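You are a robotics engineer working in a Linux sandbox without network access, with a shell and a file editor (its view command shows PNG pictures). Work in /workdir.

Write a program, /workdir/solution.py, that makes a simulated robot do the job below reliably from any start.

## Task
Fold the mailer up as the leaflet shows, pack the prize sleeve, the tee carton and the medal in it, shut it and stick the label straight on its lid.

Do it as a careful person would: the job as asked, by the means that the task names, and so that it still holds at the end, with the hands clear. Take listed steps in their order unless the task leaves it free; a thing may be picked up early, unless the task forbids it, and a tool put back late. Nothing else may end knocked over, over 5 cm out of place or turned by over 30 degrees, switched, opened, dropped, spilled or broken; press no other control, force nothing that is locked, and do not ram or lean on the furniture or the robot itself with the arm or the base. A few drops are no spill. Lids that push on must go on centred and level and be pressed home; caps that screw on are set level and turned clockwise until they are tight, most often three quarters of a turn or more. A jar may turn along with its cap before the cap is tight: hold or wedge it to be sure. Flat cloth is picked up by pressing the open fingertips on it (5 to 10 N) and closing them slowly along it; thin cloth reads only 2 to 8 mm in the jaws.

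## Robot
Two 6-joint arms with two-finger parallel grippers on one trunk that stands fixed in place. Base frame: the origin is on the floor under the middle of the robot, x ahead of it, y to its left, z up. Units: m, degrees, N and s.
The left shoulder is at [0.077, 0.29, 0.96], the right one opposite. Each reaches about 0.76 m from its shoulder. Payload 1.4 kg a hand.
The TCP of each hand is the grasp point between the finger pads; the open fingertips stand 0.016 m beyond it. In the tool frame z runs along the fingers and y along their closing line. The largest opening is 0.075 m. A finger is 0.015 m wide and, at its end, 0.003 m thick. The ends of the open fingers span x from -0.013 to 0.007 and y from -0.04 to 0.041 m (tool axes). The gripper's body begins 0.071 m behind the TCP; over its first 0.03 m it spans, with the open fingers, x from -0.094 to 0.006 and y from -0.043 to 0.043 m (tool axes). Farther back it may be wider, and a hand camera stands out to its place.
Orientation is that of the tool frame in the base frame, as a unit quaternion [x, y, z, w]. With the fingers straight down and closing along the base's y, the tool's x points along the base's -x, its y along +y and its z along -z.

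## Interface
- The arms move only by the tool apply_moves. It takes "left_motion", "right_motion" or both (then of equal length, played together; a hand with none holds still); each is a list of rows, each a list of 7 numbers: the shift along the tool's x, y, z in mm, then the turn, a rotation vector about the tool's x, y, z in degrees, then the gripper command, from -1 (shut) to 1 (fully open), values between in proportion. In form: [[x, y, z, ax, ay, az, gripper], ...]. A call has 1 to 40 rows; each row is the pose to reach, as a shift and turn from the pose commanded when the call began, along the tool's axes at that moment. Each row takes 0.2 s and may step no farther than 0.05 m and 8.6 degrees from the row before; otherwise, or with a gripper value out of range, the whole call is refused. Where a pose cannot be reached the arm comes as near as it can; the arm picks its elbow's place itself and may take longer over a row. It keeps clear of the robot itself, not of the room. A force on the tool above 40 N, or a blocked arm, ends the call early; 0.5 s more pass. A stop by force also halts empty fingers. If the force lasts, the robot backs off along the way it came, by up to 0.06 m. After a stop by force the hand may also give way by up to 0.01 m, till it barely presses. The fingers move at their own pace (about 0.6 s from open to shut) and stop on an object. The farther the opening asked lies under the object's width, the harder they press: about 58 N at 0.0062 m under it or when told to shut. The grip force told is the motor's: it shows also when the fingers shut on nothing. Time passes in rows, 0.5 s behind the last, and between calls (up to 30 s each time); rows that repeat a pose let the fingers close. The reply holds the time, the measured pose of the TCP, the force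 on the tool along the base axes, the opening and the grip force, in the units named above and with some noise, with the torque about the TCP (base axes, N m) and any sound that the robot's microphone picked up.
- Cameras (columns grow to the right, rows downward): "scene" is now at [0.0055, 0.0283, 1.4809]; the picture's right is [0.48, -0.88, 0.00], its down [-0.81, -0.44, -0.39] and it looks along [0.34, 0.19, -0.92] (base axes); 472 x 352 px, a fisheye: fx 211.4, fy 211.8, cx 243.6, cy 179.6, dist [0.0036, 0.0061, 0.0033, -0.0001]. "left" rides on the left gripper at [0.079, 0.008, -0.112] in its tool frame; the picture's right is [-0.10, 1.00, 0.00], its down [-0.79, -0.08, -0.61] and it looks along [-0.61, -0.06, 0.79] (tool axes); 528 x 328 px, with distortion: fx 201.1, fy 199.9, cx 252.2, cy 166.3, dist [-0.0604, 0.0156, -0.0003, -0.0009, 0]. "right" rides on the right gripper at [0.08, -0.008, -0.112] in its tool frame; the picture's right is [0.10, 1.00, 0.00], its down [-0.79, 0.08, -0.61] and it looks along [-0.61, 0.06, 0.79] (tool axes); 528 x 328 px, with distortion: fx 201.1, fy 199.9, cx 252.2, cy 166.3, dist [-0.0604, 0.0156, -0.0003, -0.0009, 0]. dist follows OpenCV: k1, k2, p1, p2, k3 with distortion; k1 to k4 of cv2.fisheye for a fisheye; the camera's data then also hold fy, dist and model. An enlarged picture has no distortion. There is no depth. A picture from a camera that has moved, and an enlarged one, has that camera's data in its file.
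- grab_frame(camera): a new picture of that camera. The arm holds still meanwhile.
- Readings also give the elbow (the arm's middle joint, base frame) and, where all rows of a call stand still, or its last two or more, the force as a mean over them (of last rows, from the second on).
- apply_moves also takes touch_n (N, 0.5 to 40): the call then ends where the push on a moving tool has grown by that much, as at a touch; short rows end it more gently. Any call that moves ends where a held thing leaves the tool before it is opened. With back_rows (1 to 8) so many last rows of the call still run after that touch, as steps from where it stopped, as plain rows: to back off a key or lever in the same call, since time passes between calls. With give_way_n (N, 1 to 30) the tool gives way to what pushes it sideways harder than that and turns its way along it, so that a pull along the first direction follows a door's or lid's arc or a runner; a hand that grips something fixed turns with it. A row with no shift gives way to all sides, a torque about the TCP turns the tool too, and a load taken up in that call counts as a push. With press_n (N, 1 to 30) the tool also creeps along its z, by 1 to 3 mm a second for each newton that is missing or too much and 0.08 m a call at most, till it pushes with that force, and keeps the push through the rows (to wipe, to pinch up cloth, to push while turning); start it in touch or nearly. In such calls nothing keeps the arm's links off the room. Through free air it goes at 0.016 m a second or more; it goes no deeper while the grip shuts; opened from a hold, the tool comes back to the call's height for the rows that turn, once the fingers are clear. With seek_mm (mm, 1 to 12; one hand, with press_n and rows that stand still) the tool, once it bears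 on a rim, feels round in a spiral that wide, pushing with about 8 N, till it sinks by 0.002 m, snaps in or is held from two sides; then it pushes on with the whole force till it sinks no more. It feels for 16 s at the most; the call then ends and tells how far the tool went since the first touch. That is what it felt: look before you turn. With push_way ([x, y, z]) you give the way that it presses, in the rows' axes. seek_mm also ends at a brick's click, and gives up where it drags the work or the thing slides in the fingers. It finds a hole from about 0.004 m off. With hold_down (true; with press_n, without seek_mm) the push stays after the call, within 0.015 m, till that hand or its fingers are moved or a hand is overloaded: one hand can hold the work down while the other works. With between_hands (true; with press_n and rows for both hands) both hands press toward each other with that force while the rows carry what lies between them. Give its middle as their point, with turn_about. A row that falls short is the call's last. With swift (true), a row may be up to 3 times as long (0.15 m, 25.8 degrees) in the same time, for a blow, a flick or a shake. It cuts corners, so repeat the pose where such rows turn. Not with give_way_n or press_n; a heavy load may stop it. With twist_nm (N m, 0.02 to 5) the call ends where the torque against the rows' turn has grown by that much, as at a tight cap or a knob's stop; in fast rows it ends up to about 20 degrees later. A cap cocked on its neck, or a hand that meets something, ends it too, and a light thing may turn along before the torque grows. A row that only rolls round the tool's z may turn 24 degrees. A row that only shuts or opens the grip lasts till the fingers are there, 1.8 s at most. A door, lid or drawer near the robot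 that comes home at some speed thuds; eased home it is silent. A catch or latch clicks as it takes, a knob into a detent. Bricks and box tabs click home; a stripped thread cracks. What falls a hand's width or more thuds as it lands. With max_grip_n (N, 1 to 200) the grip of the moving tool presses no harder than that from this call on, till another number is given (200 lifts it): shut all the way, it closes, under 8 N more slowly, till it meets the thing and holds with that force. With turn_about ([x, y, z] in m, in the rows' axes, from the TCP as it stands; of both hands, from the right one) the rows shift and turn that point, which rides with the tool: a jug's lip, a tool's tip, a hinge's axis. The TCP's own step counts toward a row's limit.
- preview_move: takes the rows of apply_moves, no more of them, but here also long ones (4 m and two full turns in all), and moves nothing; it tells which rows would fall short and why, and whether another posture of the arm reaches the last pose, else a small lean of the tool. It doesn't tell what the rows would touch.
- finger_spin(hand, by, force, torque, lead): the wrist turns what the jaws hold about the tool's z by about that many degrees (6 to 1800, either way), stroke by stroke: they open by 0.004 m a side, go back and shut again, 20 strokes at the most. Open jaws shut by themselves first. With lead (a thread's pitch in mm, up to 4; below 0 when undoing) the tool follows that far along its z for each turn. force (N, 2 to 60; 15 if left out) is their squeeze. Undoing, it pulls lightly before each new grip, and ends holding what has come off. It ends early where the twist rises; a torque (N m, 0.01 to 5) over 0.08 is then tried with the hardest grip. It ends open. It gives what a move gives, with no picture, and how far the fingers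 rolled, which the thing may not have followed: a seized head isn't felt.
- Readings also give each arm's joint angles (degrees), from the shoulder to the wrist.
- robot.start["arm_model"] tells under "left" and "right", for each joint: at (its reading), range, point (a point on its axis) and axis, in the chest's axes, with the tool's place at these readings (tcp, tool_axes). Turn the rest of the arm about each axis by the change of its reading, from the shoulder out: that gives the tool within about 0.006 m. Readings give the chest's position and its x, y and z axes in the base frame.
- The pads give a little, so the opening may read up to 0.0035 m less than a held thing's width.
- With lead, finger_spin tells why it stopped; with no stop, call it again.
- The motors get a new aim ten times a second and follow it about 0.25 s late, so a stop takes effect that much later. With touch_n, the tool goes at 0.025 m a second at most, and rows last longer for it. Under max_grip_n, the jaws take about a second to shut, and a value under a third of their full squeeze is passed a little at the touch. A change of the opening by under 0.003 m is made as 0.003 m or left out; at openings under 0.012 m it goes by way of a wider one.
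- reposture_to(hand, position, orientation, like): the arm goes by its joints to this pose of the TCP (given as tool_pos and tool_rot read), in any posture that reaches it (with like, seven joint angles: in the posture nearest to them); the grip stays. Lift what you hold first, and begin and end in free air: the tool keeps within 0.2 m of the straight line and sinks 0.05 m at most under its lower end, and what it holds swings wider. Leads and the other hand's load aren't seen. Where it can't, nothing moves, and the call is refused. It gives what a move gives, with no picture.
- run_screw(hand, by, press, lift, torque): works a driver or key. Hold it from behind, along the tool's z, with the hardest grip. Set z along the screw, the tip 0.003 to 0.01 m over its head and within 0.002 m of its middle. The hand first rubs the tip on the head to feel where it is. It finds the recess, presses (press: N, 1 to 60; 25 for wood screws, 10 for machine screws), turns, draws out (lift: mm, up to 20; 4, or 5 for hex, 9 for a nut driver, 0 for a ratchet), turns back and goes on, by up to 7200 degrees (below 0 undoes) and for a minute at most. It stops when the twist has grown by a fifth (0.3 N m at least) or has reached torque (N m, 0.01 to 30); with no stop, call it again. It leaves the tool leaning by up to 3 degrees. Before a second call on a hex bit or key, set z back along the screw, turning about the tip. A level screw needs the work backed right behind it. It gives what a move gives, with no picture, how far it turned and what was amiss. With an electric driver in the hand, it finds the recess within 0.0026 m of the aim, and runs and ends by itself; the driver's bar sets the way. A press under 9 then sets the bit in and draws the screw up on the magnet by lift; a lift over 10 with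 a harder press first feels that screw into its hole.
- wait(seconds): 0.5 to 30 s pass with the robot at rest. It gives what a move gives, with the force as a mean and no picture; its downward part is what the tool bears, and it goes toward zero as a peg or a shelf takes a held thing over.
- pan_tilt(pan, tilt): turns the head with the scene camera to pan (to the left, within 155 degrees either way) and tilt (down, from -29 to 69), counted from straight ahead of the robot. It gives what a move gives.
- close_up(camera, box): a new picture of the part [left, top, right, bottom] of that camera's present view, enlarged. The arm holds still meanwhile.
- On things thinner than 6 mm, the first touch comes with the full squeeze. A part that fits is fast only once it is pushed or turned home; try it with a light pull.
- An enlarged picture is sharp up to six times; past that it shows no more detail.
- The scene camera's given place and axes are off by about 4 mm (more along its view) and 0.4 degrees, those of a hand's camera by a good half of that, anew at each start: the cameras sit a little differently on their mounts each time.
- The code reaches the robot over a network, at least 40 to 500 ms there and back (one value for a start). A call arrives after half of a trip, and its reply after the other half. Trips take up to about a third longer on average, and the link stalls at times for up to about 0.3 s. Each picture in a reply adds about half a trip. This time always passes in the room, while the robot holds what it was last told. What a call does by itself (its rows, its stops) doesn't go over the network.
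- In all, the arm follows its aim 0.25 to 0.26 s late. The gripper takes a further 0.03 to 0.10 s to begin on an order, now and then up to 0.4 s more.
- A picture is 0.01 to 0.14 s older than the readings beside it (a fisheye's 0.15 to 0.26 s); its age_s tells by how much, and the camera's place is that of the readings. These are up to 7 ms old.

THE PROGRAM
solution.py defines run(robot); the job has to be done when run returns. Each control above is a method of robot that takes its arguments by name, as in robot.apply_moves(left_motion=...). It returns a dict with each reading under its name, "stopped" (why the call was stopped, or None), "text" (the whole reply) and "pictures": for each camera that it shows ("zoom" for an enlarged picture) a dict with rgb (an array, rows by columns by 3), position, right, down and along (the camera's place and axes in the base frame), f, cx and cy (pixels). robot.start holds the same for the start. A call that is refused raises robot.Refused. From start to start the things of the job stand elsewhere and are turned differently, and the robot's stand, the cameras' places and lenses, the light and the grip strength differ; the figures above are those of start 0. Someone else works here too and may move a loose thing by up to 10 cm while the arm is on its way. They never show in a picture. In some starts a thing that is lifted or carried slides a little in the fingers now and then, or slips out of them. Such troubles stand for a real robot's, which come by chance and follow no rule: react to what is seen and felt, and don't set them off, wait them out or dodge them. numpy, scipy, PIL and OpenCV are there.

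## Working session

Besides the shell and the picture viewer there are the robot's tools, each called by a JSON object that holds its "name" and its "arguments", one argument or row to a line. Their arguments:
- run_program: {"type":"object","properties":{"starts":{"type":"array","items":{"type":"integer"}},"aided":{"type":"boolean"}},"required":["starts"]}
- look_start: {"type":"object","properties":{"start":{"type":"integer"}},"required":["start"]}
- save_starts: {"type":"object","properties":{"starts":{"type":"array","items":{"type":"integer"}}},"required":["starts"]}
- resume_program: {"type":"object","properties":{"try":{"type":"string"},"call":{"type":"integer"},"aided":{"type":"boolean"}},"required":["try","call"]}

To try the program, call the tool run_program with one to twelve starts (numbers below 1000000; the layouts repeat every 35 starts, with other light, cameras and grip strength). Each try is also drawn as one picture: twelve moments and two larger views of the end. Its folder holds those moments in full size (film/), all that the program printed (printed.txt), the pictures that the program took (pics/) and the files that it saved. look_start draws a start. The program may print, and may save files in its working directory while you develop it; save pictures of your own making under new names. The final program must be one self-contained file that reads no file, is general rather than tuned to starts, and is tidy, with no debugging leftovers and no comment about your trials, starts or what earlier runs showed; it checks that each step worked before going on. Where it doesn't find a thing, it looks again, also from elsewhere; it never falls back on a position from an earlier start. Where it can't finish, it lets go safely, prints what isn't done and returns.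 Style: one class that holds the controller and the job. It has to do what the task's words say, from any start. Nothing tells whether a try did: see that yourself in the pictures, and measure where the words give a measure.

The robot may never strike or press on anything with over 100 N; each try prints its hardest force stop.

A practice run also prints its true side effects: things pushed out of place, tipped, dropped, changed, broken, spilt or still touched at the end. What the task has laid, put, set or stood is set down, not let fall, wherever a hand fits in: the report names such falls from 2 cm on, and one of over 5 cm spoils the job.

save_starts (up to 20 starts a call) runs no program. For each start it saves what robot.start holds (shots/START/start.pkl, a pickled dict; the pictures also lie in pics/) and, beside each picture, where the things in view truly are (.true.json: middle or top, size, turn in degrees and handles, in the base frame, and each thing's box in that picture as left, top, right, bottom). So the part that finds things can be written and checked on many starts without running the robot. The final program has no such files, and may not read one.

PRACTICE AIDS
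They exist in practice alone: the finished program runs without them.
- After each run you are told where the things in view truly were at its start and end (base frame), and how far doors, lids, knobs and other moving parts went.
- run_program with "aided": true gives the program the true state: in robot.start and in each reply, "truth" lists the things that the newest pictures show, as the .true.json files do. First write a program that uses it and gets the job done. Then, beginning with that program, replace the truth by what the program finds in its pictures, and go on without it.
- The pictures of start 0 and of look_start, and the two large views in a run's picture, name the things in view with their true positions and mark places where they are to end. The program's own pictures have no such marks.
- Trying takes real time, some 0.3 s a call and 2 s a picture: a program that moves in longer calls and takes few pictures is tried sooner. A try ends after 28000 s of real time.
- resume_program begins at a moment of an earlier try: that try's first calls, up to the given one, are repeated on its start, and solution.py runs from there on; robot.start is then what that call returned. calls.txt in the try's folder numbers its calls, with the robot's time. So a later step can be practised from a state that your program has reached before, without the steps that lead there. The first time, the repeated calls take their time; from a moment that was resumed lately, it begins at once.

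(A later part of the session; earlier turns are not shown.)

```bash
cd /workdir && dev/ev 105 2>&1 | cut -c1-170 | head -80; wc -l src/*.py
```

```text
== 105_start103 2 clicks
208 ! ears>bend>move left (row 18: the arm would meet the other arm; short by 0.004 m and 5.0 degrees)
209 ! ears>bend>move left (row 1: the arm would meet the other arm; short by 0.005 m and 5.0 degrees)
210 ! ears>bend>move left (row 1: the arm would meet the other arm; short by 0.005 m and 5.0 degrees)
401 FAILED packing the tee carton : the left hand holds 0.0 mm instead of 39 mm
512 ! lay_label>peel_label>move stopped in row 7 (right hand): the force on the tool passed its limit at 50 N
512 FAILED laying the label on : a move was cut short (stopped in row 7 (right hand): the force on the tool passed its limit at 50 N
521 FAILED laying the label on : the label was not found
528 FAILED laying the label on : the label was not found
535 FAILED laying the label on : the label was not found
== 105_start105 2 clicks
== 105_start108 2 clicks
249 ! ears>bend>move right (row 24: the arm would meet the other arm; short by 0.003 m and 3.0 degrees)
417 ! pack>pick>move right (row 3: the arm would meet the robot's body; short by 0.004 m and 0.0 degrees)
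418 ! pack>pick>move right (row 1: the arm would meet the robot's body; short by 0.019 m and 1.0 degrees)
419 ! pack>pick>move right (row 1: the arm would meet the robot's body; short by 0.029 m and 2.0 degrees)
419 FAILED packing the medal : a move was cut short (out of reach)
428 ! pack>pick>move right (row 3: the arm would meet the robot's body; short by 0.013 m and 0.0 degrees)
429 ! pack>pick>move right (row 1: the arm would meet the robot's body; short by 0.022 m and 0.0 degrees)
429 FAILED packing the medal : a move was cut short (out of reach)
438 ! pack>pick>move right (row 3: the arm would meet the robot's body; short by 0.009 m and 0.0 degrees)
439 ! pack>pick>move right (row 1: the arm would meet the robot's body; short by 0.022 m and 0.0 degrees)
439 FAILED packing the medal : a move was cut short (out of reach)
448 ! pack>pick>move right (row 3: the arm would meet the robot's body; short by 0.011 m and 0.0 degrees)
449 ! pack>pick>move right (row 1: the arm would meet the robot's body; short by 0.024 m and 0.0 degrees)
449 FAILED packing the medal : a move was cut short (out of reach)
== 105_start115 2 clicks
166 ! front>lift>approach>travel left (row 24: the arm would meet the other arm; short by 0.014 m and 0.0 degrees)
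167 ! front>lift>approach>travel left (row 1: the arm would meet the other arm; short by 0.012 m and 1.0 degrees)
567 ! press_label>move right (row 1: joint 4 at its end (1 is at the shoulder); short by 0.017 m and 0.0 degrees)
== 105_start116 2 clicks
52 ! calibrate>travel right (row 4: the arm would meet the robot's body; short by 0.004 m and 4.0 degrees)
131 ! front>lift>clamp>move stopped in row 1 (right hand): the force on the tool passed its limit at 40 N
310 FAILED folding the left side wall : the left hand holds 21.9 mm instead of 10 mm
== 105_start131 2 clicks
== 105_start133 2 clicks
== 105_start87 0 clicks
309 FAILED folding the left side wall : the mailer was moved
326 FAILED folding the left side wall : the left hand holds 0.0 mm instead of 2.7 mm
352 FAILED folding the left side wall : the mailer was moved
378 FAILED folding the left side wall : the mailer was moved
   298 src/a_base.py
   176 src/b_vision.py
   219 src/c_poses.py
   236 src/d_control.py
    55 src/e_calib.py
    95 src/f_look.py
    98 src/g_plan.py
   177 src/h_hands.py
   375 src/i_steps.py
    22 src/x2.py
    17 src/x3.py
     3 src/x4.py
    17 src/x5.py
    89 src/z_dev.py
  1877 total
```

```bash
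cd /workdir && cat src/i_steps.py
```

```text
    # ------------------------------------------------------------ folding

    def angles(self, hand, panel):
        return [self.folds[crease(name, hand)] for name in chain(panel)]

    def expect(self, hand, panel, angles):
        self.folds.update(zip([crease(name, hand) for name in chain(panel)], angles))

    def pinch(self, hand, rim):
        """Press one finger on a flat panel, catch its rim with the other, and tilt the hand to bend the rim up."""
        level = pinching(rim)
        middle = level._replace(at=level.at + 37.5 * outward(rim) - Z, tip=TIP)
        self.approach(hand, shifted(level, 70 * Z))
        self.move(hand, shifted(level, 10 * Z), shifted(level, 5 * Z), middle, shifted(middle, force=down(3)),
                  shifted(middle, force=down(rim.press)), hold=1, max_grip_n=FIRM)
        self.move(hand, shifted(middle, force=down(rim.press), width=67), hold=1)
        self.move(hand, shifted(middle, force=down(rim.press), width=0), max_grip_n=rim.squeeze)
        first = self.width(hand)
        pivot = self.where(hand, finger(rim.pinch.side, first)) * (1, 1, 0)
        for tilt in (4, 15, 30):
            self.move(hand, pinching(rim, tilt, self.width(hand), rim.press)._replace(at=pivot, width=0), swing=2.5)
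            if self.width(hand) < first - 8 - 0.3 * tilt:
                break
        self.move(hand, *(pinching(rim, tilt, 75, push)._replace(at=pivot) for push in (12, 12, 0)),
                  pinching(rim, tilt / 2)._replace(at=pivot + 70 * Z))
        self.park(hand)

    def lift(self, hand, rim):
        """Get a panel that lies flat, or nearly, into the jaws; gives its fold angles there."""
        panel = rim.pinch.panel
        for count in range(7):
            rot, shift = folded(panel, self.angles(hand, panel))
            height = (rot @ ((*rim.pinch.point, 0) - 5 * outward(rim)) + shift)[2] - CARD / 2
            angles = self.angles(hand, rim.grip.panel)
            if sum(angles) > 24:
                self.take(hand, astride(rim.grip, angles), 32, depth(rim) + 12, 30)
                return angles
            if height > max(10 - count, 6):
                self.approach(hand, scooping(rim)[0])
                self.move(hand, *scooping(rim)[1:3], step=9, hold=2)
                low = self.where(hand, finger(-rim.grip.side, 40))[2]
                self.move(hand, *scooping(rim, low)[3:], step=9, hold=1)
                self.clamp(hand, astride(rim.grip, rim.angles))
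                return rim.angles
            self.pinch(hand, rim)
            self.watch({crease(panel, hand): (0, 32)})
        raise RuntimeError(f'the {crease(panel, hand)} panel would not lift')

    def bend(self, hand, grip, keys, push, dwell=0):
        self.move(hand, *bending(grip, keys, push), hold=2)
        if self.width(hand) < CARD / 3:
            raise RuntimeError(f'the {crease(grip.panel, hand)} panel slipped out of the jaws')
        if dwell:
            self.wait(dwell)

    def fold_front(self, hand='left'):
        self.hold_down(OTHER[hand], 'front')
        start = self.lift(hand, FRONT_RIM)
        self.release(OTHER[hand], 0, 0, 70)
        self.bend(hand, FRONT_RIM.grip, [np.ravel(start), [150]], 6, 20)
        self.bend(hand, FRONT_RIM.grip, [150, 86], 2)
        for side in HANDS:
            self.expect(side, 'front ear', (86, -12))  # the side panels bend the ears back on the way
        self.carry(hand, [astride(FRONT_RIM.grip, 86)], 'ear')
        self.release(hand, 30)

    def fold_handle(self, hand='left'):
        """Bend up one back ear, as a handle for the back wall."""
        self.hold_down(OTHER[hand], 'ear')
        start = np.ravel(self.lift(hand, EAR_RIM))[-1]
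        self.bend(hand, EAR_RIM.grip, [start, 112], 3, 6)
        self.bend(hand, EAR_RIM.grip, [112, 65], 1)
        self.expect(hand, 'back ear', (0, 65))
        self.release(hand)
        self.release(OTHER[hand], 0, 0, 70)

    def fold_back(self, hand='left'):
        self.stage('ear' if self.folds['back'] < 40 else 'back')
        start = self.angles(hand, 'back ear')
        self.take(hand, astride(HANDLE, start), 30)
        if start[0] < 40:
            self.bend(hand, HANDLE, [start, (35, 65)], 4)
            self.expect(hand, 'back ear', (35, 65))
            self.carry(hand, bending(HANDLE, [(35, 65), BACK_WALL_KEYS[0]], 1), 'back')
        self.bend(hand, HANDLE, BACK_WALL_KEYS if start[0] < 40 else [start] + BACK_WALL_KEYS[2:], 6, 20)
        self.bend(hand, HANDLE, [BACK_WALL_KEYS[-1], (83, 0)], 2)
        self.expect(hand, 'back ear', (77, 15))
        self.release(hand)

    def fold_ears(self, hand):
        self.hold_down(OTHER[hand], f'{hand} ears')
        for grip, most in ((BACK_EAR, 138), (FRONT_EAR, 145)):
            start = wall, ear = np.maximum(self.angles(hand, grip.panel), (75, 2))
            if ear < 70:
                self.take(hand, astride(grip, start))
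                self.bend(hand, grip, [start, (wall, 60), (wall, most)], 1, 6)
                self.bend(hand, grip, [(wall, most), (wall, 88)], 0)
                self.folds[crease(grip.panel, hand)] = 82
                self.draw_off(hand, 20, 40, 70)
        self.park(hand)
        self.release(OTHER[hand], 0, 0, 70)

    def crease_side(self, hand):
        """Break the creases of a side's outer wall and its narrow top, which is too stiff to follow otherwise."""
        self.bend(hand, SIDE_RIM.grip, [self.lift(hand, SIDE_RIM)] + SIDE_KEYS[:2], 1)
        self.bend(hand, SIDE_RIM.grip, SIDE_KEYS[1:4], 5, 4)
        self.bend(hand, SIDE_RIM.grip, SIDE_KEYS[3:], 0)
        self.expect(hand, 'inner', (29, 52, 11))
        self.release(hand, 30, 75, 10)

    def roll_side(self, hand):
        """Stand a side wall up and roll its inner panel over the ears into the box."""
        path = raising(self.folds[f'{hand} outer'])
        self.approach(hand, path[0])
        self.move(hand, *path[1:], step=20)
        for poses in (ROLL_SIDE[:10], ROLL_SIDE[10:]):
            self.move(hand, *poses, step=10, swing=3, hold=1)
            if self.lag(hand) > 15:
                raise RuntimeError('the inner wall did not roll into the box')
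        self.expect(hand, 'inner', (90, 85, 95))
        self.move(hand, *PULL_SIDE, max_grip_n=18)

    def latch_side(self, hand):
        """Work the inner panel down until its tab clicks into the floor's slot."""
        for lean in (12, 14, 16, 16):
            self.clamp(hand, DOUBLE_WALL, 10, 18)
            self.move(hand, *along(latching, [[2], [lean]], 2), hold=3)
            self.move(hand, shifted(latching(lean), width=24), shifted(DOUBLE_WALL, width=16))
            if self.clicked:
                break
        else:
            self.flaws.add(f'the {hand} inner wall was not heard to click')
        self.move(hand, shifted(DOUBLE_WALL, width=50), shifted(DOUBLE_WALL, (0, -6, 72), width=50), max_grip_n=FIRM)
        self.park(hand)

    def fold_side(self, hand):
        holder, station = OTHER[hand], f'{hand} side'
        self.clear_way(station)
        self.take(holder, HOLD_FRONT, 40)
        self.carry(holder, [HOLD_FRONT], station)
        self.move(holder, shifted(HOLD_FRONT, force=down(HOLDING)), hold=1)
        self.folds['front'], self.clicked = 88, False
        self.watch()
        if sum(self.angles(hand, 'inner')[1:]) < 45:
            self.crease_side(hand)
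        if self.folds['back'] < 86.5 and self.folds[f'{holder} outer'] < 45:  # the back ear lies flat only on an upright wall
            self.release(holder, 30)
            self.watch()
            start = self.angles(holder, 'back ear')
            self.take(holder, astride(HOLD_BACK, start), 30)
            self.bend(holder, HOLD_BACK, [start, (90, start[1])], HOLDING)
            self.folds['back'] = 90
        self.watch({f'{hand} outer': (5, 60)})
        self.roll_side(hand)
        self.latch_side(hand)

    # ------------------------------------------------------------ packing and shutting

    def seated(self, name):
        seat = np.r_[to_world(self.box, SEATS[name])[:2], self.box[2]]
        return not missing(self.view('scene', [seat * (1, 1, 0)], 110), name, seat, SEATS[name][2])

    def pack(self, name):
        self.watch()
        if not self.seated(name):
            self.stage('packing')
            _, hand, lean, frame = self.prize_grip(name, self.find(name), [30], {**self.things, 'open box': self.box})
            path = packing(name, hand)
            self.travel(hand, path[0], load=self.pick(name, hand, lean, frame))
            self.check_grip(hand, SIZES[name][0] - 1)
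            self.move(hand, *path[1:3], step=35, hold=1)
            with suppress(RuntimeError):
                self.watch()
            self.set_down(name, hand, path[3:], self.box, 7)
            if not self.seated(name):
                raise RuntimeError(f'the {name} is not in its place')
        self.packed.append(name)

    def fold_wing(self, hand):
        self.hold_down(OTHER[hand], f'{hand} wing')
        start = self.angles(hand, 'wing')
        self.take(hand, astride(WING, start), rise=20)
        self.bend(hand, WING, [start, (*start[:2], 146)], 1, 10)
        self.bend(hand, WING, [(*start[:2], 146), (*start[:2], 92)], 0)
        self.folds[f'{hand} wing'] = 86
        self.release(hand, 20, 32, 20)
        self.release(OTHER[hand], 0, 0, 70)

    def fold_flap(self, hand='right'):
        self.stage('lid')
        start = self.angles(hand, 'flap')
        self.take(hand, astride(FLAP_END, start), 44, 65, 0)
        self.bend(hand, FLAP_END, [start, (88, -7, 100)], 3, 8)
        self.bend(hand, FLAP_END, [(88, -7, 100), (88, 0, 58)], 1)
        self.expect(hand, 'flap', (89, 0, 50))
        self.release(hand, 24, 75, 0)

    def tuck_flap(self, hand):
        """Curl the flap in behind the front wall; gives the spot where the hind finger then holds the lid."""
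        path, low = tucking(self.folds['lid'], self.folds['flap']), self.folds['lid'] > 25
        if low:  # the push on the flap is then so level that it would slide the mailer off
            self.bear_on(OTHER[hand], HOLD_WALL)
            path = [shifted(pose, -45 * X, force=pose.force) for pose in path]
        self.approach(hand, shifted(path[0], (70, -10, 35)))
        self.move(hand, shifted(path[0], (30, 5, 28)), shifted(path[0], (0, 4, 10)), path[0], step=12, hold=1, max_grip_n=20)
        self.expect(hand, 'flap', (90, 90, 90))
        self.move(hand, *path, hold=2)
        spot = self.where(hand, finger(-1, 32, 7)) - 2 * Z
        self.move(hand, *along(partial(on_lid, spot), [(42, 32, 5), (10, 40, 4), (0, 64, 4)], 6), hold=2)
        if low:
            self.release(OTHER[hand], 0, 0, 70)
        return spot

    def shut_lid(self, hand='right'):
        """Tuck the flap in and press the lid home."""
        if self.folds['lid'] < TUCKED:
            spot = self.tuck_flap(hand)
        else:
            rot, shift = folded('lid', self.angles(hand, 'lid'))
            spot = rot @ (18, 180, -CARD / 2) + shift
            self.approach(hand, on_lid(spot + 50 * Z, 0, 64, 0))
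        up = Z + 0.3 * Y
        for rise in (0, 4, 7, 10, 13):  # the flap springs forward off the prizes, and then the lid can sink
            self.move(hand, on_lid(spot + rise * up, 0, 64, 2), hold=3)
            self.move(hand, on_lid(spot - min(spot[2] - 57, 12) * up, 0, 64, 7 + rise / 3), step=4, hold=2)
            if self.lag(hand) < 4 or self.where(hand)[2] < 68:
                self.move(hand, on_lid((spot[0], spot[1] - 6, 57), -3, 64, 12), step=5, hold=3)
                self.wait(5)
                break
        self.release(hand, 64, 20, 70)

    def close(self):
        try:
            self.shut_lid()
        finally:
            self.let_go()
            self.watch({'lid': (0, 90)})
            self.watch_lid()
        if self.folds['lid'] < 87:
            raise RuntimeError('the lid stands ajar')

    def label_seat(self):
        return np.r_[to_world(self.box, LABEL_SEAT)[:2], self.box[2]]

    def label_grip(self, hand, label):
        """The tilt and the slant at which the label is best taken from its block."""
        def merit(way):
            poses = [on_label(*way), on_label(*way, -40, 3), on_label(*way, -15, 60)]
            return min(self.ease(hand, poses, label, {'shut box': self.box})[0], 4) + (way[0] - abs(way[1])) / 10

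        return max(product((60, 50, 42, 35), (0, 15, -15, -25)), key=merit)

    def peel_label(self, hand, label):
        """Lift the label off its block by its free end; gives the slant of the jaws on it."""
        tilt, slant = self.label_grip(hand, label)
        pose = partial(on_label, tilt, slant)
        self.travel(hand, shifted(pose(-66, 25), width=30), label)
        self.move(hand, shifted(pose(-52, 3), width=30), shifted(pose(-18, 3), width=30), place=label, step=12, hold=2)
        self.move(hand, *(shifted(pose(), width=width) for width in (24, 18, 12, 8, 4, 0)), place=label, hold=3)
        self.move(hand, pose(-21, 20), pose(-15, 40), pose(-15, 70), place=label, step=6, hold=1)
        return slant

    def lay_label(self, hand='right'):
        """Lay the label on the lid, where the other hand pins it."""
        self.watch()
        if self.measure('label', self.label_seat(), base=LABEL_SEAT[2]) is not None:
            return
        label = self.find_block()
        pose = partial(on_label, LABEL_TILT, self.peel_label(hand, label))
        self.travel(hand, pose(-5, 60), self.label_seat())
        held = self.measure('label', self.label_seat(), swing=24, base=pose(-5, 60).at[2], slope=93 - LABEL_TILT)
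        if held is None and self.measure('label', label) is not None:
            raise RuntimeError('the label stayed on its block')
        askew = 0 if held is None else held[2] - self.box[2]
        with suppress(RuntimeError):
            self.watch()
        seat = self.label_seat() - (askew - np.clip(askew, -1, 1)) * Z
        self.move(hand, pose(-16, 50), pose(-16, 27), pose(-21, 13), pose(-23, 2), place=seat, step=5, hold=2)
        self.travel(OTHER[hand], shifted(HOLD_LABEL, (45, 0, 45)))
        self.move(OTHER[hand], shifted(HOLD_LABEL, 12 * Z), shifted(HOLD_LABEL), HOLD_LABEL, step=10, hold=2)
        opened = [shifted(pose(y, z), width=16, tip=finger(1, 16)) for y, z in ((-23, 2), (-23, 2), (-23, 2), (-50, 5), (-85, 20))]
        self.move(hand, *opened, place=seat, step=6)
        self.park(hand)
        self.release(OTHER[hand], 0, 0, 70)

    def press_label(self, hand='right'):
        """Dab the label down all over; wiping would drag the box along."""
        self.watch()
        label = self.measure('label', self.label_seat(), base=LABEL_SEAT[2])
        if label is None:
            raise RuntimeError('the label is not on the lid')
        spots = [Pose((x, y, LABEL_SEAT[2] - 1), facing(-90, 4), 0) for y in range(28, -29, -14) for x in (-20, 0, 20)]
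        self.travel(hand, shifted(spots[0], 40 * Z), label)
        self.check_place()
        dabs = [shifted(spot, up * Z, force=down(push)) for spot in spots for up, push in ((7, 0), (3, 0), (0, 5), (0, 5), (0, 5), (7, 0))]
        self.move(hand, *dabs, place=label, step=25)
        self.release(hand, 0, 0, 70)
        if abs(wrap(label[2] - self.box[2], 180)) > 6:
            self.flaws.add('the label sits askew')

    # ------------------------------------------------------------ the job

    def survey(self):
        self.call('pan_tilt', pan=0, tilt=60)
        self.park(*sorted(HANDS, key=lambda hand: SIDE[hand] * self.read(hand)[0][1]))
        self.leaflet = None
        self.find_table()
        self.watch()
        view = self.view('scene', outline_points(mailer_solids(self.box, {})), 35)
        self.scene_error += self.camera_error(view, view.eye, [4, 4, 6, 0.4, 0.4, 0.4])[0]
        for name in PRIZES:
            self.find(name)
        self.find_block()
        self.plan()

    def fold(self, action, goals, doubts):
        """Do a folding action unless the goals' folds have their least angles, and look at what came of it."""
        def short():
            return [name for name, least in goals.items() if self.folds[name] < least]

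        if short():
            try:
                action()
            finally:
                self.let_go()
                self.watch(doubts)
        if short():
            raise RuntimeError(f'the {" and ".join(short())} fold did not stay')

    def steps(self):
        def fold(action, least, *names, doubts=None):
            return partial(self.fold, action, dict.fromkeys(names, least), {**dict.fromkeys(names, (-15, 105)), **(doubts or {})})

        steps = {'finding the things': self.survey}
        steps.update({f'calibrating the {hand} arm': partial(self.calibrate, hand) for hand in HANDS})
        steps['folding the front wall'] = fold(self.fold_front, 72, 'front')
        steps['bending a back ear'] = fold(self.fold_handle, 45, 'left back ear')
        steps['folding the back wall'] = fold(self.fold_back, 68, 'back', doubts={'left back ear': (-20, 80)})
        for hand in HANDS:
            steps[f'folding the {hand} ears'] = fold(partial(self.fold_ears, hand), 66, f'{hand} back ear', f'{hand} front ear',
                                                     doubts={f'{hand} wing': (-10, 70)})
        for hand in HANDS:
            steps[f'folding the {hand} side wall'] = fold(partial(self.fold_side, hand), 72, f'{hand} outer', f'{hand} inner',
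                                                          doubts={f'{hand} top': (0, 95)})
        steps.update({f'packing the {name}': partial(self.pack, name) for name in PRIZES})
        steps.update({f'folding the {hand} wing': fold(partial(self.fold_wing, hand), 72, f'{hand} wing') for hand in HANDS})
        steps['folding the flap'] = fold(self.fold_flap, 24, 'flap')
        steps['shutting the lid'] = self.close
        steps['laying the label on'] = self.lay_label
        steps['pressing the label down'] = self.press_label
        return steps

    def attempt(self, step):
        """Do a step, again if it goes wrong; gives what went wrong at last, or None."""
        for _ in range(4):
            try:
                self.let_go()
                return step()
            except (RuntimeError, self.robot.Refused) as error:
                trouble = error
        self.let_go()
        return trouble

    def run(self):
        steps = self.steps()
        for index, name in enumerate(steps):
            trouble = self.attempt(steps[name])
            if trouble:
                print(f'Gave up {name}: {trouble}. Not done: {", ".join(list(steps)[index:])}.')
                return
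        print(', but '.join(['The mailer is folded, packed, shut and labelled', *self.flaws]) + '.')


def run(robot):
    MailerJob(robot).run()
```

```bash
cd /workdir && cat src/h_hands.py src/g_plan.py
```

```text
    # ------------------------------------------------------------ taking and letting go

    def check_place(self):
        view = self.view('scene', outline_points(mailer_solids(self.box, self.folds)), 45, 2)
        astray = (colour_map(view, 'mailer') - render(view, mailer_solids(self.box, self.folds), 1)) * view.seen
        if cv2.erode(np.uint8(astray > 0.5), disc(view, 6)).sum() > 40:
            raise RuntimeError('the mailer was moved')

    def approach(self, hand, pose):
        """Bring a hand near the mailer, and see that the mailer has stayed where it was meanwhile."""
        self.travel(hand, pose)
        self.check_place()

    def clamp(self, hand, pose, thickness=CARD, newtons=FIRM, place=None):
        """Shut the jaws at a pose, on something of that thickness."""
        self.move(hand, pose, place=place, step=8, hold=2 if newtons > 50 else 5, max_grip_n=newtons)
        self.check_grip(hand, thickness)

    def check_grip(self, hand, thickness=CARD):
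        if abs(self.width(hand) - thickness) > 1.7 + thickness / 15:
            raise RuntimeError(f'the {hand} hand holds {self.width(hand):.1f} mm instead of {thickness} mm')

    def take(self, hand, pose, opening=36, back=32, rise=45, **grip):
        ready = shifted(pose, back=back, width=opening)
        self.approach(hand, shifted(ready, rise * Z))
        self.move(hand, ready, shifted(pose, width=opening), step=20, hold=1)
        self.clamp(hand, pose, **grip)

    def draw_off(self, hand, opening=24, back=32, rise=50):
        """Stop pushing, open the jaws where they are and draw them back."""
        tcp, tool, width, tip, _ = self.aim[hand]
        opening, off = max(opening, width), tcp - back * tool[:, 2]
        keys = [(tcp, width), (tcp, opening), (tcp, opening), (off + 0.35 * rise * Z, opening), (off + rise * Z, opening)]
        self.send(self.rows_for({hand: [(at, tool, jaws, tip, np.zeros(3)) for at, jaws in keys]}, 25, 8))

    def release(self, hand, *way):
        self.draw_off(hand, *way)
        self.park(hand)

    def let_go(self):
        """Free both hands from whatever they are at, first the one that is not holding the work."""
        for hand in sorted(HANDS, key=lambda hand: norm(self.aim[hand][4])) * 3:
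            if norm(self.actual(hand)[0] - placed(hand, PARKED, ROBOT)[0]) > 20:
                self.aim[hand] = (*self.actual(hand), self.width(hand), self.aim[hand][3], np.zeros(3))
                with suppress(RuntimeError, self.robot.Refused):
                    self.release(hand, min(self.width(hand) + 20, 75))

    def bear_on(self, hand, pose):
        self.approach(hand, shifted(pose, 70 * Z))
        self.move(hand, shifted(pose, 10 * Z), shifted(pose, 5 * Z), pose, shifted(pose, force=down(3)),
                  shifted(pose, force=down(HOLDING)))

    def hold_down(self, hand, station):
        """Bring the mailer to a station and press it on the table by this hand's side."""
        self.stage(station)
        self.bear_on(hand, *self.best_hold(station, self.box, self.things))

    # ------------------------------------------------------------ moving the mailer and the prizes

    def push(self, places):
        """Slide the flat blank through these places under the fingertips of both hands."""
        middles, swings = to_world(places, 15 * Y), places[:, 2] - (places[0, 2] + places[-1, 2]) / 2
        frames, aims = np.c_[middles[:, :2], swings - 90], {}
        for hand in HANDS:
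            options = [Pose(100 * X, facing(camera, ahead, 15), 0) for camera in (-50, -90) for ahead in (10, -5, 25)]
            pose = max(options, key=lambda pose: self.ease(hand, [pose], frames, self.things).min())
            self.travel(hand, shifted(pose, 70 * Z), frames[0])
            path = [placed(hand, pose, frame) for frame in frames]
            steps = np.diff([aim[0] for aim in path], axis=0)
            pushes = [(*aim[:4], down(5) + 3 * step / (norm(step) + 1)) for aim, step in zip(path[1:], steps)]
            landing = [shifted(pose, height * Z) for height in (70, 40, 15, 8, 3, 0)] + [shifted(pose, force=down(5))] * 2
            aims[hand] = [placed(hand, pose, frames[0]) for pose in landing] + pushes + pushes[-1:] \
                + [placed(hand, pose, frames[-1]) for pose in landing[::-1]]
        self.check_place()
        self.send(self.rows_for(aims, 31, 8))
        self.park(*HANDS)

    def carry(self, hand, poses, station):
        """Slide the mailer to a station by a panel in the jaws, while the hand goes through the poses."""
        places = self.way(self.box, self.stations[station], self.folds)
        count, thickness = max(len(places), len(poses)), self.width(hand)
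        aims = [placed(hand, poses[(i + 1) * (len(poses) - 1) // count], places[(i + 1) * (len(places) - 1) // count]) for i in range(count)]
        self.send(self.rows_for({hand: aims}, 14, 5), hold=2)
        self.box = self.stations[station].copy()
        self.check_grip(hand, max(thickness, CARD))

    def at_station(self, station):
        here, there = self.fitness(station, [self.box, self.stations[station]])
        far = self.apart(self.box, self.stations[station])
        return far < 12 or (far < 45 and here > there - 3.5)

    def stage(self, station):
        """Bring the mailer to a station, with the prizes out of the way."""
        self.clear_way(station)
        for _ in range(12):
            if self.at_station(station):
                return
            places = self.way(self.box, self.stations[station], self.folds)
            if self.folds['front'] < 45:
                places = places[:len(places) // int(np.ptp(places[:, 2]) // 50 + 1) + 1]
                self.push(places + (places - places[0]) / 4)  # the blank trails the fingers
                self.box = places[-1]
            else:
                pose, thickness, newtons = (HOLD_SIDE, 9, 20) if self.folds['right inner'] > 60 else (HOLD_FRONT, CARD, FIRM)
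                hand = max(HANDS, key=lambda hand: self.ease(hand, [pose], places, self.things).min())
                self.take(hand, pose, 46 - 2 * thickness, thickness=thickness, newtons=newtons)
                self.carry(hand, [pose], station)
                self.release(hand, 26, 25, 60)
            self.watch()
        raise RuntimeError('the mailer could not be slid into place')

    def prize_grip(self, name, place, leans, things):
        """The easiest way to take a prize at a place: its ease, the hand, the lean and the prize's frame."""
        frames = np.add(place, np.outer(range(0, 360, 90 if name == 'medal' else 180), Z))
        things, ways = {other: at for other, at in things.items() if other != name}, []
        for hand, lean in product(HANDS, leans):
            pose = shifted(on_prize(name, lean), width=SIZES[name][0] + 24)
            ease = self.ease(hand, [pose, shifted(pose, 25 * Z, 52)], frames, things)
            ways.append((ease.max() - abs(lean - 30) / 30 - SIDE[hand] * place[1] / 1000, hand, lean, frames[ease.argmax()]))
        return max(ways, key=lambda way: way[0])

    def pick(self, name, hand, lean, frame):
        """Lift a prize a little, or out of the box; gives its outline in tool axes."""
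        pose = on_prize(name, lean)
        ready = shifted(pose, width=SIZES[name][0] + 24)
        self.travel(hand, shifted(ready, 25 * Z, 52), frame)
        seen = self.measure(name, frame, hand)
        if seen is not None and norm(seen[:2] - frame[:2]) < 14:
            frame = np.r_[(frame[:2] + seen[:2]) / 2, frame[2]]
        elif seen is not None or missing(self.view('scene', [frame * (1, 1, 0)], 90), name, frame):
            raise RuntimeError(f'the {name} was moved')
        self.move(hand, shifted(ready, 30 * Z), ready, place=frame, step=15, hold=1, touch_n=12)
        self.clamp(hand, pose, SIZES[name][0] - 1, GENTLE, frame)
        self.move(hand, shifted(pose, (25 if norm(frame[:2] - self.box[:2]) > 110 else 76) * Z), place=frame)
        del self.things[name]
        tcp, tool = placed(hand, pose, frame)[:2]
        return (outline_points(thing_solids(name, frame), 30) * (1, 1, 0) - tcp) @ tool

    def set_down(self, name, hand, poses, place, slack):
        """Take a prize through the poses, set it down at the last one and let go."""
        self.move(hand, *poses[:-1], place=place, step=10, hold=1)
        self.check_grip(hand, SIZES[name][0] - 1)
        self.move(hand, shifted(poses[-1], force=down(1.5)), place=place, step=4, hold=2)
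        self.release(hand, self.width(hand) + slack, 15, 80)

    def shift(self, name, used):
        """Put a prize on a free spot, from which it is easily packed."""
        leans = [lean for lean in (0, 15, 30, 45, 58) if lean < 38 + on_prize(name).at[2]]  # the camera must clear the table
        _, hand, lean, frame = self.prize_grip(name, self.find(name), leans, self.things)
        view = self.overview()
        bare = distance_transform_edt(colour_map(view, 'table') * view.seen + render(view, thing_solids(name, frame), 1) > 0.5)
        spots = np.array(list(product(range(240, 640, 20), range(-560, 561, 20), (-120, -90, -60))), float)
        spots = spots[sample(view, bare, spots) * view.pitch > 55]
        things = {other: at for other, at in self.things.items() if other != name}
        poses = [shifted(on_prize(name, angle), by, width=75) for angle in (lean, 30) for by in (0, (0, -20, 65))]
        gaps = np.array([np.min(cuboid_distance(spot, SIZES[name], used[:, :3]) - used[:, 3]) for spot in spots])
        gaps = np.minimum(gaps - 10, self.room(spots * (1, 1, 0), things) - 65)
        ease = np.minimum(self.ease(hand, poses, spots, dict(things, **{'open box': self.stations['packing']})), gaps / 2)
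        spot = spots[np.argmax(ease - self.apart(spots, frame) / 200)]
        self.travel(hand, shifted(on_prize(name, lean), 25 * Z), spot, self.pick(name, hand, lean, frame))
        self.things[name] = spot
        self.set_down(name, hand, [shifted(on_prize(name, lean), up * Z) for up in (8, 0)], spot, 20)

    def clear_way(self, station):
        """Move those prizes that lie where the work goes on from this station, or that are awkward to pack."""
        loose = [name for name in PRIZES if name not in self.packed]
        view = self.overview()
        for name in loose:
            if name not in self.things or missing(view, name, self.things[name]):
                self.find(name)
        used = self.used_space(station)
        for name in sorted(loose, key=lambda name: self.things[name][0]):
            place, things = self.things[name], {**self.things, 'open box': self.stations['packing']}
            if np.min(cuboid_distance(place, SIZES[name], used[:, :3]) - used[:, 3]) < (10 if station == 'front' else 0) \
                    or self.prize_grip(name, place, [30], things)[0] < 2:
                self.shift(name, used)

    # ------------------------------------------------------------ planning

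    def room(self, points, things):
        """Distance from each point to the leaflet or the nearest of these things."""
        gaps = [sample(*self.leaflet, np.clip(points, -600, 1100)) if self.leaflet else np.full(points.shape[:-1], np.inf)]
        return np.min(gaps + [cuboid_distance(place, SIZES[name], points) for name, place in things.items() if name in SIZES], 0)

    def fixtures(self):
        return {'block': self.things['block']}

    def ease(self, hand, poses, places, things):
        """How easily the hand takes all the poses at each place; below zero it cannot, or would touch something."""
        places = np.reshape(places, (-1, 3))
        ease = np.full(len(places), self.AMPLE)
        for pose in poses:
            live, (centres, radii) = ease > -self.AMPLE, hand_spheres(pose.width)
            tcp, tool, _, tip, _ = placed(hand, pose, places[live])
            gap = (self.room(tcp[:, None] + centres @ tool.swapaxes(1, 2), things) - radii).min(1)
            if pose.at[2] < 5:  # fingers that bear on the table need it under them
                gap = np.minimum(gap, (tcp + tool @ TIP)[:, 0] - abs(tool[:, 0, 1]) * pose.width / 2 - self.edge - 4)
            ease[live] = np.min([ease[live], reach_margin(hand, tcp, tool), gap / 2], 0)
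        return ease

    def box_ease(self, folds, places):
        """The like for the mailer, which must stay off the fixtures and on the table."""
        places = np.reshape(places, (-1, 1, 3))
        points = to_world(places, outline_points(mailer_solids((0, 0, 0), folds), 35))
        gaps = [self.room(points, self.fixtures()).min(1), points[..., 0].min(1) - max(self.edge - 80, STAND[0]),
                places[:, 0, 0] - self.edge - 65]
        return np.minimum(np.min(gaps, 0) / 2, self.AMPLE)

    def hold_ease(self, station, places, things):
        """The ease of each way to hold the mailer at each place, with regard to the working arm too."""
        (hand, work), = STATIONS[station].work.items()
        places, holder = np.reshape(places, (-1, 3)), OTHER[hand]
        worker = np.array([arm_points(hand, *placed(hand, pose, places)[:2], -pose.force[2]) for pose in work])

        def spare(pose):
            return arms_apart(worker, arm_points(holder, *placed(holder, pose, places)[:2], HOLDING)).min(0) / 3 - 3

        return np.array([np.min([self.ease(holder, poses, places, things), *map(spare, poses)], 0)
                         for poses in STATIONS[station].holds])

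    def best_hold(self, station, place, things):
        return STATIONS[station].holds[self.hold_ease(station, place, things).argmax()]

    def fitness(self, station, places):
        """How well each place suits a station, in terms of ease."""
        (folds, work, holds), places = STATIONS[station], np.reshape(places, (-1, 3))
        tests = [partial(self.box_ease, folds)] + [partial(self.ease, *part, things=self.fixtures()) for part in work.items()]
        tests += [lambda at: self.hold_ease(station, at, self.fixtures()).max(0)] * bool(holds)
        lack = np.zeros(len(places))
        for test in tests:
            live = lack < max(1.5 * self.AMPLE, lack.min() + 1)
            lack[live] = np.hypot(lack[live], self.AMPLE - test(places[live]))
        return self.AMPLE - lack

    def apart(self, a, b):
        return norm(wrap(np.subtract(a, b), np.array([1e4, 1e4, 360])) * self.LEVER)

    def way(self, start, goal, folds):
        """Places that lead the mailer from one place to another, turning either way and round what is between."""
        def cost(places):
            return len(places) + np.sum((self.AMPLE - self.box_ease(folds, places)) ** 2) / 4

        def path(swing, detour):
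            keys = np.linspace(start, (*goal[:2], start[2] + swing), 5)[[0, 1, 3, 4]] + np.outer([0, 1, 1, 0], detour)
            return np.array([start, *through(keys * self.LEVER, 12) / self.LEVER])

        swing = wrap(goal[2] - start[2])
        swings = [swing, swing - np.copysign(360, swing)][:1 + (abs(swing) > 90)]
        return min((path(swing, (x, y, 0)) for swing in swings for x in (0, -25, 25, 50) for y in (0, 40, -40, 80, 130)), key=cost)

    def plan(self):
        """Choose where the mailer stands for each part of the work, so that it is slid little."""
        grid = np.array(list(product(range(300, 541, 15), range(-120, 301, 20), range(-138, 1, 6))), float)
        trails, costs = [[self.box]], 0
        for station in STATIONS:
            fitness = self.fitness(station, grid)
            good = np.argsort(self.apart(grid, (410, 60, -70)) / 1000 - fitness)[:800]
            far = self.apart(grid[good, None], [trail[-1] for trail in trails])
            total = costs + far / 100 + (far > 0) - fitness[good, None]
            trails, costs = [trails[i] + [place] for i, place in zip(total.argmin(1), grid[good])], total.min(1)
        self.stations = dict(zip(STATIONS, trails[costs.argmin()][1:]))

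    def used_space(self, first):
        """Balls that hold the mailer and the hands from a station on, as far as they come near the table."""
        place, folds, points, balls = self.box, self.folds, [], []
        for station, goal in list(self.stations.items())[list(STATIONS).index(first):]:
            points.extend(to_world(self.way(place, goal, folds)[:, None], outline_points(mailer_solids((0, 0, 0), folds), 30)))
            place, (folds, work, holds) = goal, STATIONS[station]
            for hand in HANDS if holds else work:
                for pose in work.get(hand) or self.best_hold(station, place, self.fixtures()):
                    (tcp, tool), (centres, radii) = placed(hand, pose, place)[:2], hand_spheres(pose.width)
                    balls.append(np.c_[tcp + centres @ tool.T, radii])
        balls = np.vstack(balls + [np.insert(np.vstack(points), 3, 5, axis=1)])
        return balls[balls[:, 2] - balls[:, 3] < 70]
```

```bash
cd /workdir && cat src/c_poses.py
```

```text
# ---------------------------------------------------------------- hand poses

TIP = (0, 0, 16)
GENTLE, FIRM = 10, 200  # N that the jaws may press with
HOLDING = 12  # N with which a hand holds the mailer down
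# The tool's point `tip` lies `at` a spot and pushes there with `force`.
Pose = namedtuple('Pose', 'at rot width tip force', defaults=(TIP, (0, 0, 0)))
# Fingers astride a panel: where they end and which way they point in the flat blank, and the face of the tool's y.
Grip = namedtuple('Grip', 'panel point heading side')
# A panel's rim is pinched up off the table at one grip, with these forces, and then taken by another at these angles.
Rim = namedtuple('Rim', 'pinch press squeeze grip angles')
# A part of the work: the mailer's folds, each working hand's key poses, and the ways the other hand may hold it.
Station = namedtuple('Station', 'folds work holds', defaults=([],))


def down(newtons):
    return -newtons * Z


def finger(side, width, x=0):
    """The end of one finger, in tool axes."""
    return x, side * width / 2, 16


def facing(camera, ahead=0, across=0):
    """Fingers down with the camera toward an azimuth, then their tips swung across the box and ahead."""
    return turn(X, ahead) @ turn(Y, across) @ turn(Z, camera) @ turn(X, 180)


def shifted(pose, by=(0, 0, 0), back=0, **changes):
    """The pose moved by an offset and drawn back along its fingers, without its push."""
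    return pose._replace(**{'at': np.add(pose.at, by) - back * pose.rot[:, 2], 'force': down(0), **changes})


def placed(hand, pose, place):
    """TCP, tool axes, opening, pushing point (tool axes) and force in the world; place may be a stack."""
    place, flip = np.asarray(place, float), np.array([1, SIDE[hand], 1])
    axes = turn(Z, place[..., 2]) * (SIDE[hand], 1, 1)
    tool, tip = axes @ pose.rot * flip, pose.tip * flip
    return place * (1, 1, 0) + axes @ pose.at - tool @ tip, tool, pose.width, tip, axes @ pose.force


def along(pose_at, keys, step):
    """Poses of a family whose parameters go through the keys."""
    return [pose_at(*values) for values in [keys[0], *through(keys, step)]]


def astride(grip, angles, push=0):
    rot, shift = folded(grip.panel, angles)
    ahead, across = turn(Z, grip.heading) @ X, grip.side * Z
    return Pose(rot @ (*grip.point, 0) + shift, rot @ np.transpose([np.cross(across, ahead), across, ahead]), 0, TIP, down(push))


def bending(grip, keys, push=0):
    """Poses that hold a panel while its fold angles go through the keys."""
    return [astride(grip, angles, push) for angles in through(keys, 6.5)]


def outward(rim):
    hinge = PANELS[rim.grip.panel][1]
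    return hinge / norm(hinge)


def depth(rim):
    return np.subtract(rim.pinch.point, rim.grip.point) @ outward(rim)[:2]


def pinching(rim, tilt=0, width=75, push=0):
    """The inner finger on the panel and the outer one beyond its rim, the hand tilted about the inner one."""
    at = (*rim.pinch.point, 0) - 75 * outward(rim)
    return Pose(at, astride(rim.pinch, 88 + tilt).rot, width, finger(rim.pinch.side, width), down(push))


def scooping(rim, low=3):
    """Poses that set one finger on the table before a lifted rim, slip it under at that height, and lift the panel."""
    edge, held = (*rim.grip.point, 0) + depth(rim) * outward(rim), shifted(astride(rim.grip, rim.angles), width=40)
    keys = [(15, 45, 38, 0), (6, 12, 35, 0), (4, 3, 35, 1.5), (3, low + 1.5, 35, 0), (-9, low + 2, 35, 0), (-25, low + 7, 35, 0)]
    return [Pose(edge + out * outward(rim) + up * Z, astride(rim.grip, angle).rot, 40, finger(-rim.grip.side, 40), down(push))
            for out, up, angle, push in keys] + [shifted(held, back=depth(rim) - 25), held]


def lifting(rim):
    return [pinching(rim), pinching(rim, 0, push=rim.press), pinching(rim, 30, push=rim.press), *scooping(rim)[::2], scooping(rim)[-1]]


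def straddling(lean):
    """One finger inside a side wall and one outside."""
    return turn(Y, lean) @ facing(-90, 28)


def behind_side(angle):
    """The upper finger behind the outer wall, just under its top."""
    rot, shift = folded('outer', angle)
    width, push = 0.43 * max(angle - 20, 0), angle / 50 - 0.6
    return Pose(rot @ (132, -4, -5) + shift, straddling(54), width, finger(1, width), rot @ Z * push)


def raising(angle=45):
    """Poses that stand a side wall up from this angle."""
    path = along(behind_side, [[np.clip(angle - 12, 17, 38)], [90]], 6)
    return [shifted(path[0], (55, 0, 60)), shifted(path[0], (35, 0, 10)), *path, shifted(path[-1], 17 * Z)]


def over_side(x, z, lean, inward, push):
    """The outer finger keeps the wall upright while the inner one rolls the panel down into the box."""
    width = (86 - x) / cos(lean)
    return Pose((x, -4, z), straddling(lean), width, finger(1, width), (-inward, 0, -push))


def latching(lean):
    """The jaws on a double wall, leaning so that they shear its inner panel down."""
    inner = finger(1, (9 + 38 * sin(lean)) / cos(lean))
    return Pose((75.5, -2, 14), straddling(-lean), 0, inner, (1, 0, -min(0.75 * lean, 8)))


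def on_flap(lid, flap, reach, ahead, width, flap_moment, lid_moment, push):
    """One finger on the flap's outer face, bending both creases by moments in N cm; the other behind the lid."""
    rot, shift = folded('flap', (90.8, lid, flap))
    lever = rot @ (0, reach, -1.4)
    at = rot @ PANELS['flap'][1] + shift + lever + 18 * X
    levers = np.cross(X, [lever, at - (0, 49, 58.7)])[:, 1:] / 10
    force = np.r_[0, np.linalg.solve(levers, (flap_moment, lid_moment))] + down(push)
    return Pose(at, facing(0, ahead, 40), width, finger(1, width, 7), force)


def tucking(lid, flap):
    """Poses that curl the flap under the lid from these angles on, and lower it behind the front wall."""
    keys = [(14, 62, 33, 8, 52, 6, 11, 0), (17, 88, 32, 0, 48, 11, 15, 0), (17, 97, 32, 0, 35, 12, 15, 0),
            (21, 125, 32, 0, 25, 10, 20, 0), (33, 135, 33, 10, 23, 6, 25, 0), (52, 135, 34, 26, 25, 0, 0, 4.5),
            (72, 128, 36, 42, 32, 0, 0, 5.5)]
    keys = np.array([(0, flap, 33, 15, 56, 0, 0, 0)] + [key for key in keys if key[1] > min(flap + 5, 120)])
    keys[:, 0] = np.maximum(keys[:, 0], np.minimum(keys[:, 0] + lid, max(lid, 52)))
    keys[:, 3] = np.maximum(keys[:, 3], keys[:, 0] + keys[:, 1] / 2 - 94)
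    return along(on_flap, keys, 4)


def on_lid(at, ahead, width, push):
    """The hind finger on top of the lid, pushing a little toward the front so that it does not slide down the slope."""
    return Pose(at, facing(0, ahead, 40), width, finger(-1, width, 7), (0, -push / 10, -push))


def on_prize(name, lean=30):
    return Pose((27 if name == 'sleeve' else 8) * Z, facing(-90, lean), 0)


def packing(name, hand):
    """Poses that take a prize from beside the box, in front of the wing, to its seat and against the back wall."""
    pose, (x, y, z) = on_prize(name), SEATS[name] * np.array([SIDE[hand], 1, 1])
    keys = [(215, -25, 35), (150, -25, 76), (x, -25, 76), (x, y, 72), (x, y - 2, z + 14), (x, y + 10, z - 1)]
    return [shifted(pose, by) for by in keys]


def on_label(tilt, across, y=-23, z=0):
    """The jaws on the label's free end, in the label's frame."""
    return Pose((0, y, SIZES['block'][2] + 1 + z), facing(0, tilt, across), 0)


ROBOT = (0, 0, -90)
PARKED = Pose((450, 225, 220), facing(-90), 75)
SEATS = {'sleeve': (-29, 4, CARD), 'tee carton': (26, 3, CARD), 'medal': (24, 0, CARD + 18)}
LABEL_SEAT, LABEL_TILT = np.array([18, 6, 60]), 60
TUCKED = 64  # from this angle of the lid on, the flap is behind the front wall

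FRONT_RIM = Rim(Grip('front', (35, -111), 105, -1), 20, 15, Grip('front', (-32, -81), 112, -1), 35)
EAR_RIM = Rim(Grip('back ear', (129, 72), 170, 1), 15, 9, Grip('back ear', (104, 74), 188, 1), 40)
SIDE_RIM = Rim(Grip('inner', (206, -22), 160, 1), 18, 13, Grip('top', (139, -25), 153, 1), (31, 4))
HANDLE = Grip('back ear', (110, 78.5), 218, 1)
BACK_EAR = Grip('back ear', (112.5, 83), 211.5, 1)
FRONT_EAR = Grip('front ear', (109, -82), 83, 1)
WING = Grip('wing', (105, 159), 230, 1)
FLAP_END = Grip('flap', (25, 228.6), 225, 1)

BACK_WALL_KEYS = [(50, 65), (85, 25), (105, 0), (146, 0)]
SIDE_KEYS = [(92, 8), (45, 10), (16, 60), (4, 104), (34, 58)]
HOLD_FRONT = astride(Grip('front', (41, -85), 126, -1), 88)
HOLD_BACK = Grip('back ear', (108, 81), 226, 1)
HOLD_SIDE = Pose((80, -27, 42), facing(-90, 30), 0)
HOLD_FLAT = [[Pose((x, 0, 0), facing(*way), 0)] for x in (135, 165, 120)
             for way in [(0, 0, 30), (-45, 20, 25), (-90, 30, 15), (-90, 10, 10), (-60, 40, 15), (-75, 45, 5)]]
HOLD_TRAY = Pose((64, -25, 63), facing(-90, 0, 68), 0)
HOLD_WALL = Pose((79, -15, 60), facing(-90, 0, 50), 0)
BESIDE_LID = Pose((120, -35, 45), facing(0, 0, 45), 75)
HOLD_LABEL = Pose((-10, 22, 57), facing(0, 0, 40), 0, (7, 0, 16), down(7))

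ROLL_SIDE = along(over_side, [(62, 80, 52, 1.5, 0), (58, 70, 48, 2, 2), (57, 56, 38, 2, 5), (58, 44, 22, 1.5, 5),
                              (57, 30, 8, 1, 3.5), (54, 13, 0, 0.5, 2)], 3.5)
PULL_SIDE = [Pose((86, -2, 14), straddling(-1), width, finger(-1, width)) for width in (28, 22, 16, 10)]
DOUBLE_WALL = Pose((80, -2, 14), straddling(-1), 0)


def stations():
    def held(grip, *keys):
        return [astride(grip, angles) for angles in [keys[0], *through(keys, 42)]]

    walls = {'front': 88, 'back': 85}
    tray = dict(walls, **{f'{hand} {panel}': 90 for hand in HANDS for panel in chain('inner')})
    handle = lifting(EAR_RIM) + held(EAR_RIM.grip, 40, 110) + held(HANDLE, (0, 65), (35, 65))
    ears = held(BACK_EAR, (76, 2), (76, 138)) + held(FRONT_EAR, (86, 2), (86, 145))
    ears.append(shifted(ears[0], back=32))
    side = lifting(SIDE_RIM) + [shifted(pinching(SIDE_RIM), (0, -38, 6))]  # the last as its push bends the command
    side += held(SIDE_RIM.grip, *SIDE_KEYS) + raising()[1::5] + [latching(8)]
    flap = held(FLAP_END, (88, 0, 0), (88, -7, 85)) + [shifted(astride(FLAP_END, (88, 0, 55)), back=75)]
    wing = held(WING, (88, 0, 0), (88, 0, 146)) + [shifted(astride(WING, (88, 0, angle)), 20 * Z, 32) for angle in (0, 90)]
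    label = [shifted(on_label(LABEL_TILT, slant), LABEL_SEAT * (1, 1, 0)) for slant in (-20, 15)]
    return {
        'front': Station({}, {'left': lifting(FRONT_RIM) + held(FRONT_RIM.grip, 35, 150)}, HOLD_FLAT),
        'ear': Station({'front': 88}, {'left': handle}, HOLD_FLAT),
        'back': Station({'front': 88, 'back': 40}, {'left': held(HANDLE, *BACK_WALL_KEYS, (83, 0))}),
        **{f'{hand} ears': Station(walls, {hand: ears}, HOLD_FLAT) for hand in HANDS},
        **{f'{hand} side': Station(walls, {hand: side}, [[HOLD_FRONT, astride(HOLD_BACK, (85, 82))]]) for hand in HANDS},
        'packing': Station(tray, {hand: packing('sleeve', hand) + [HOLD_SIDE] for hand in HANDS}),
        **{f'{hand} wing': Station(tray, {hand: wing}, [[HOLD_TRAY]]) for hand in HANDS},
        'lid': Station(tray, {'left': [HOLD_LABEL], 'right': flap + tucking(0, 50)[::-8] + label}),
    }


STATIONS = stations()
```

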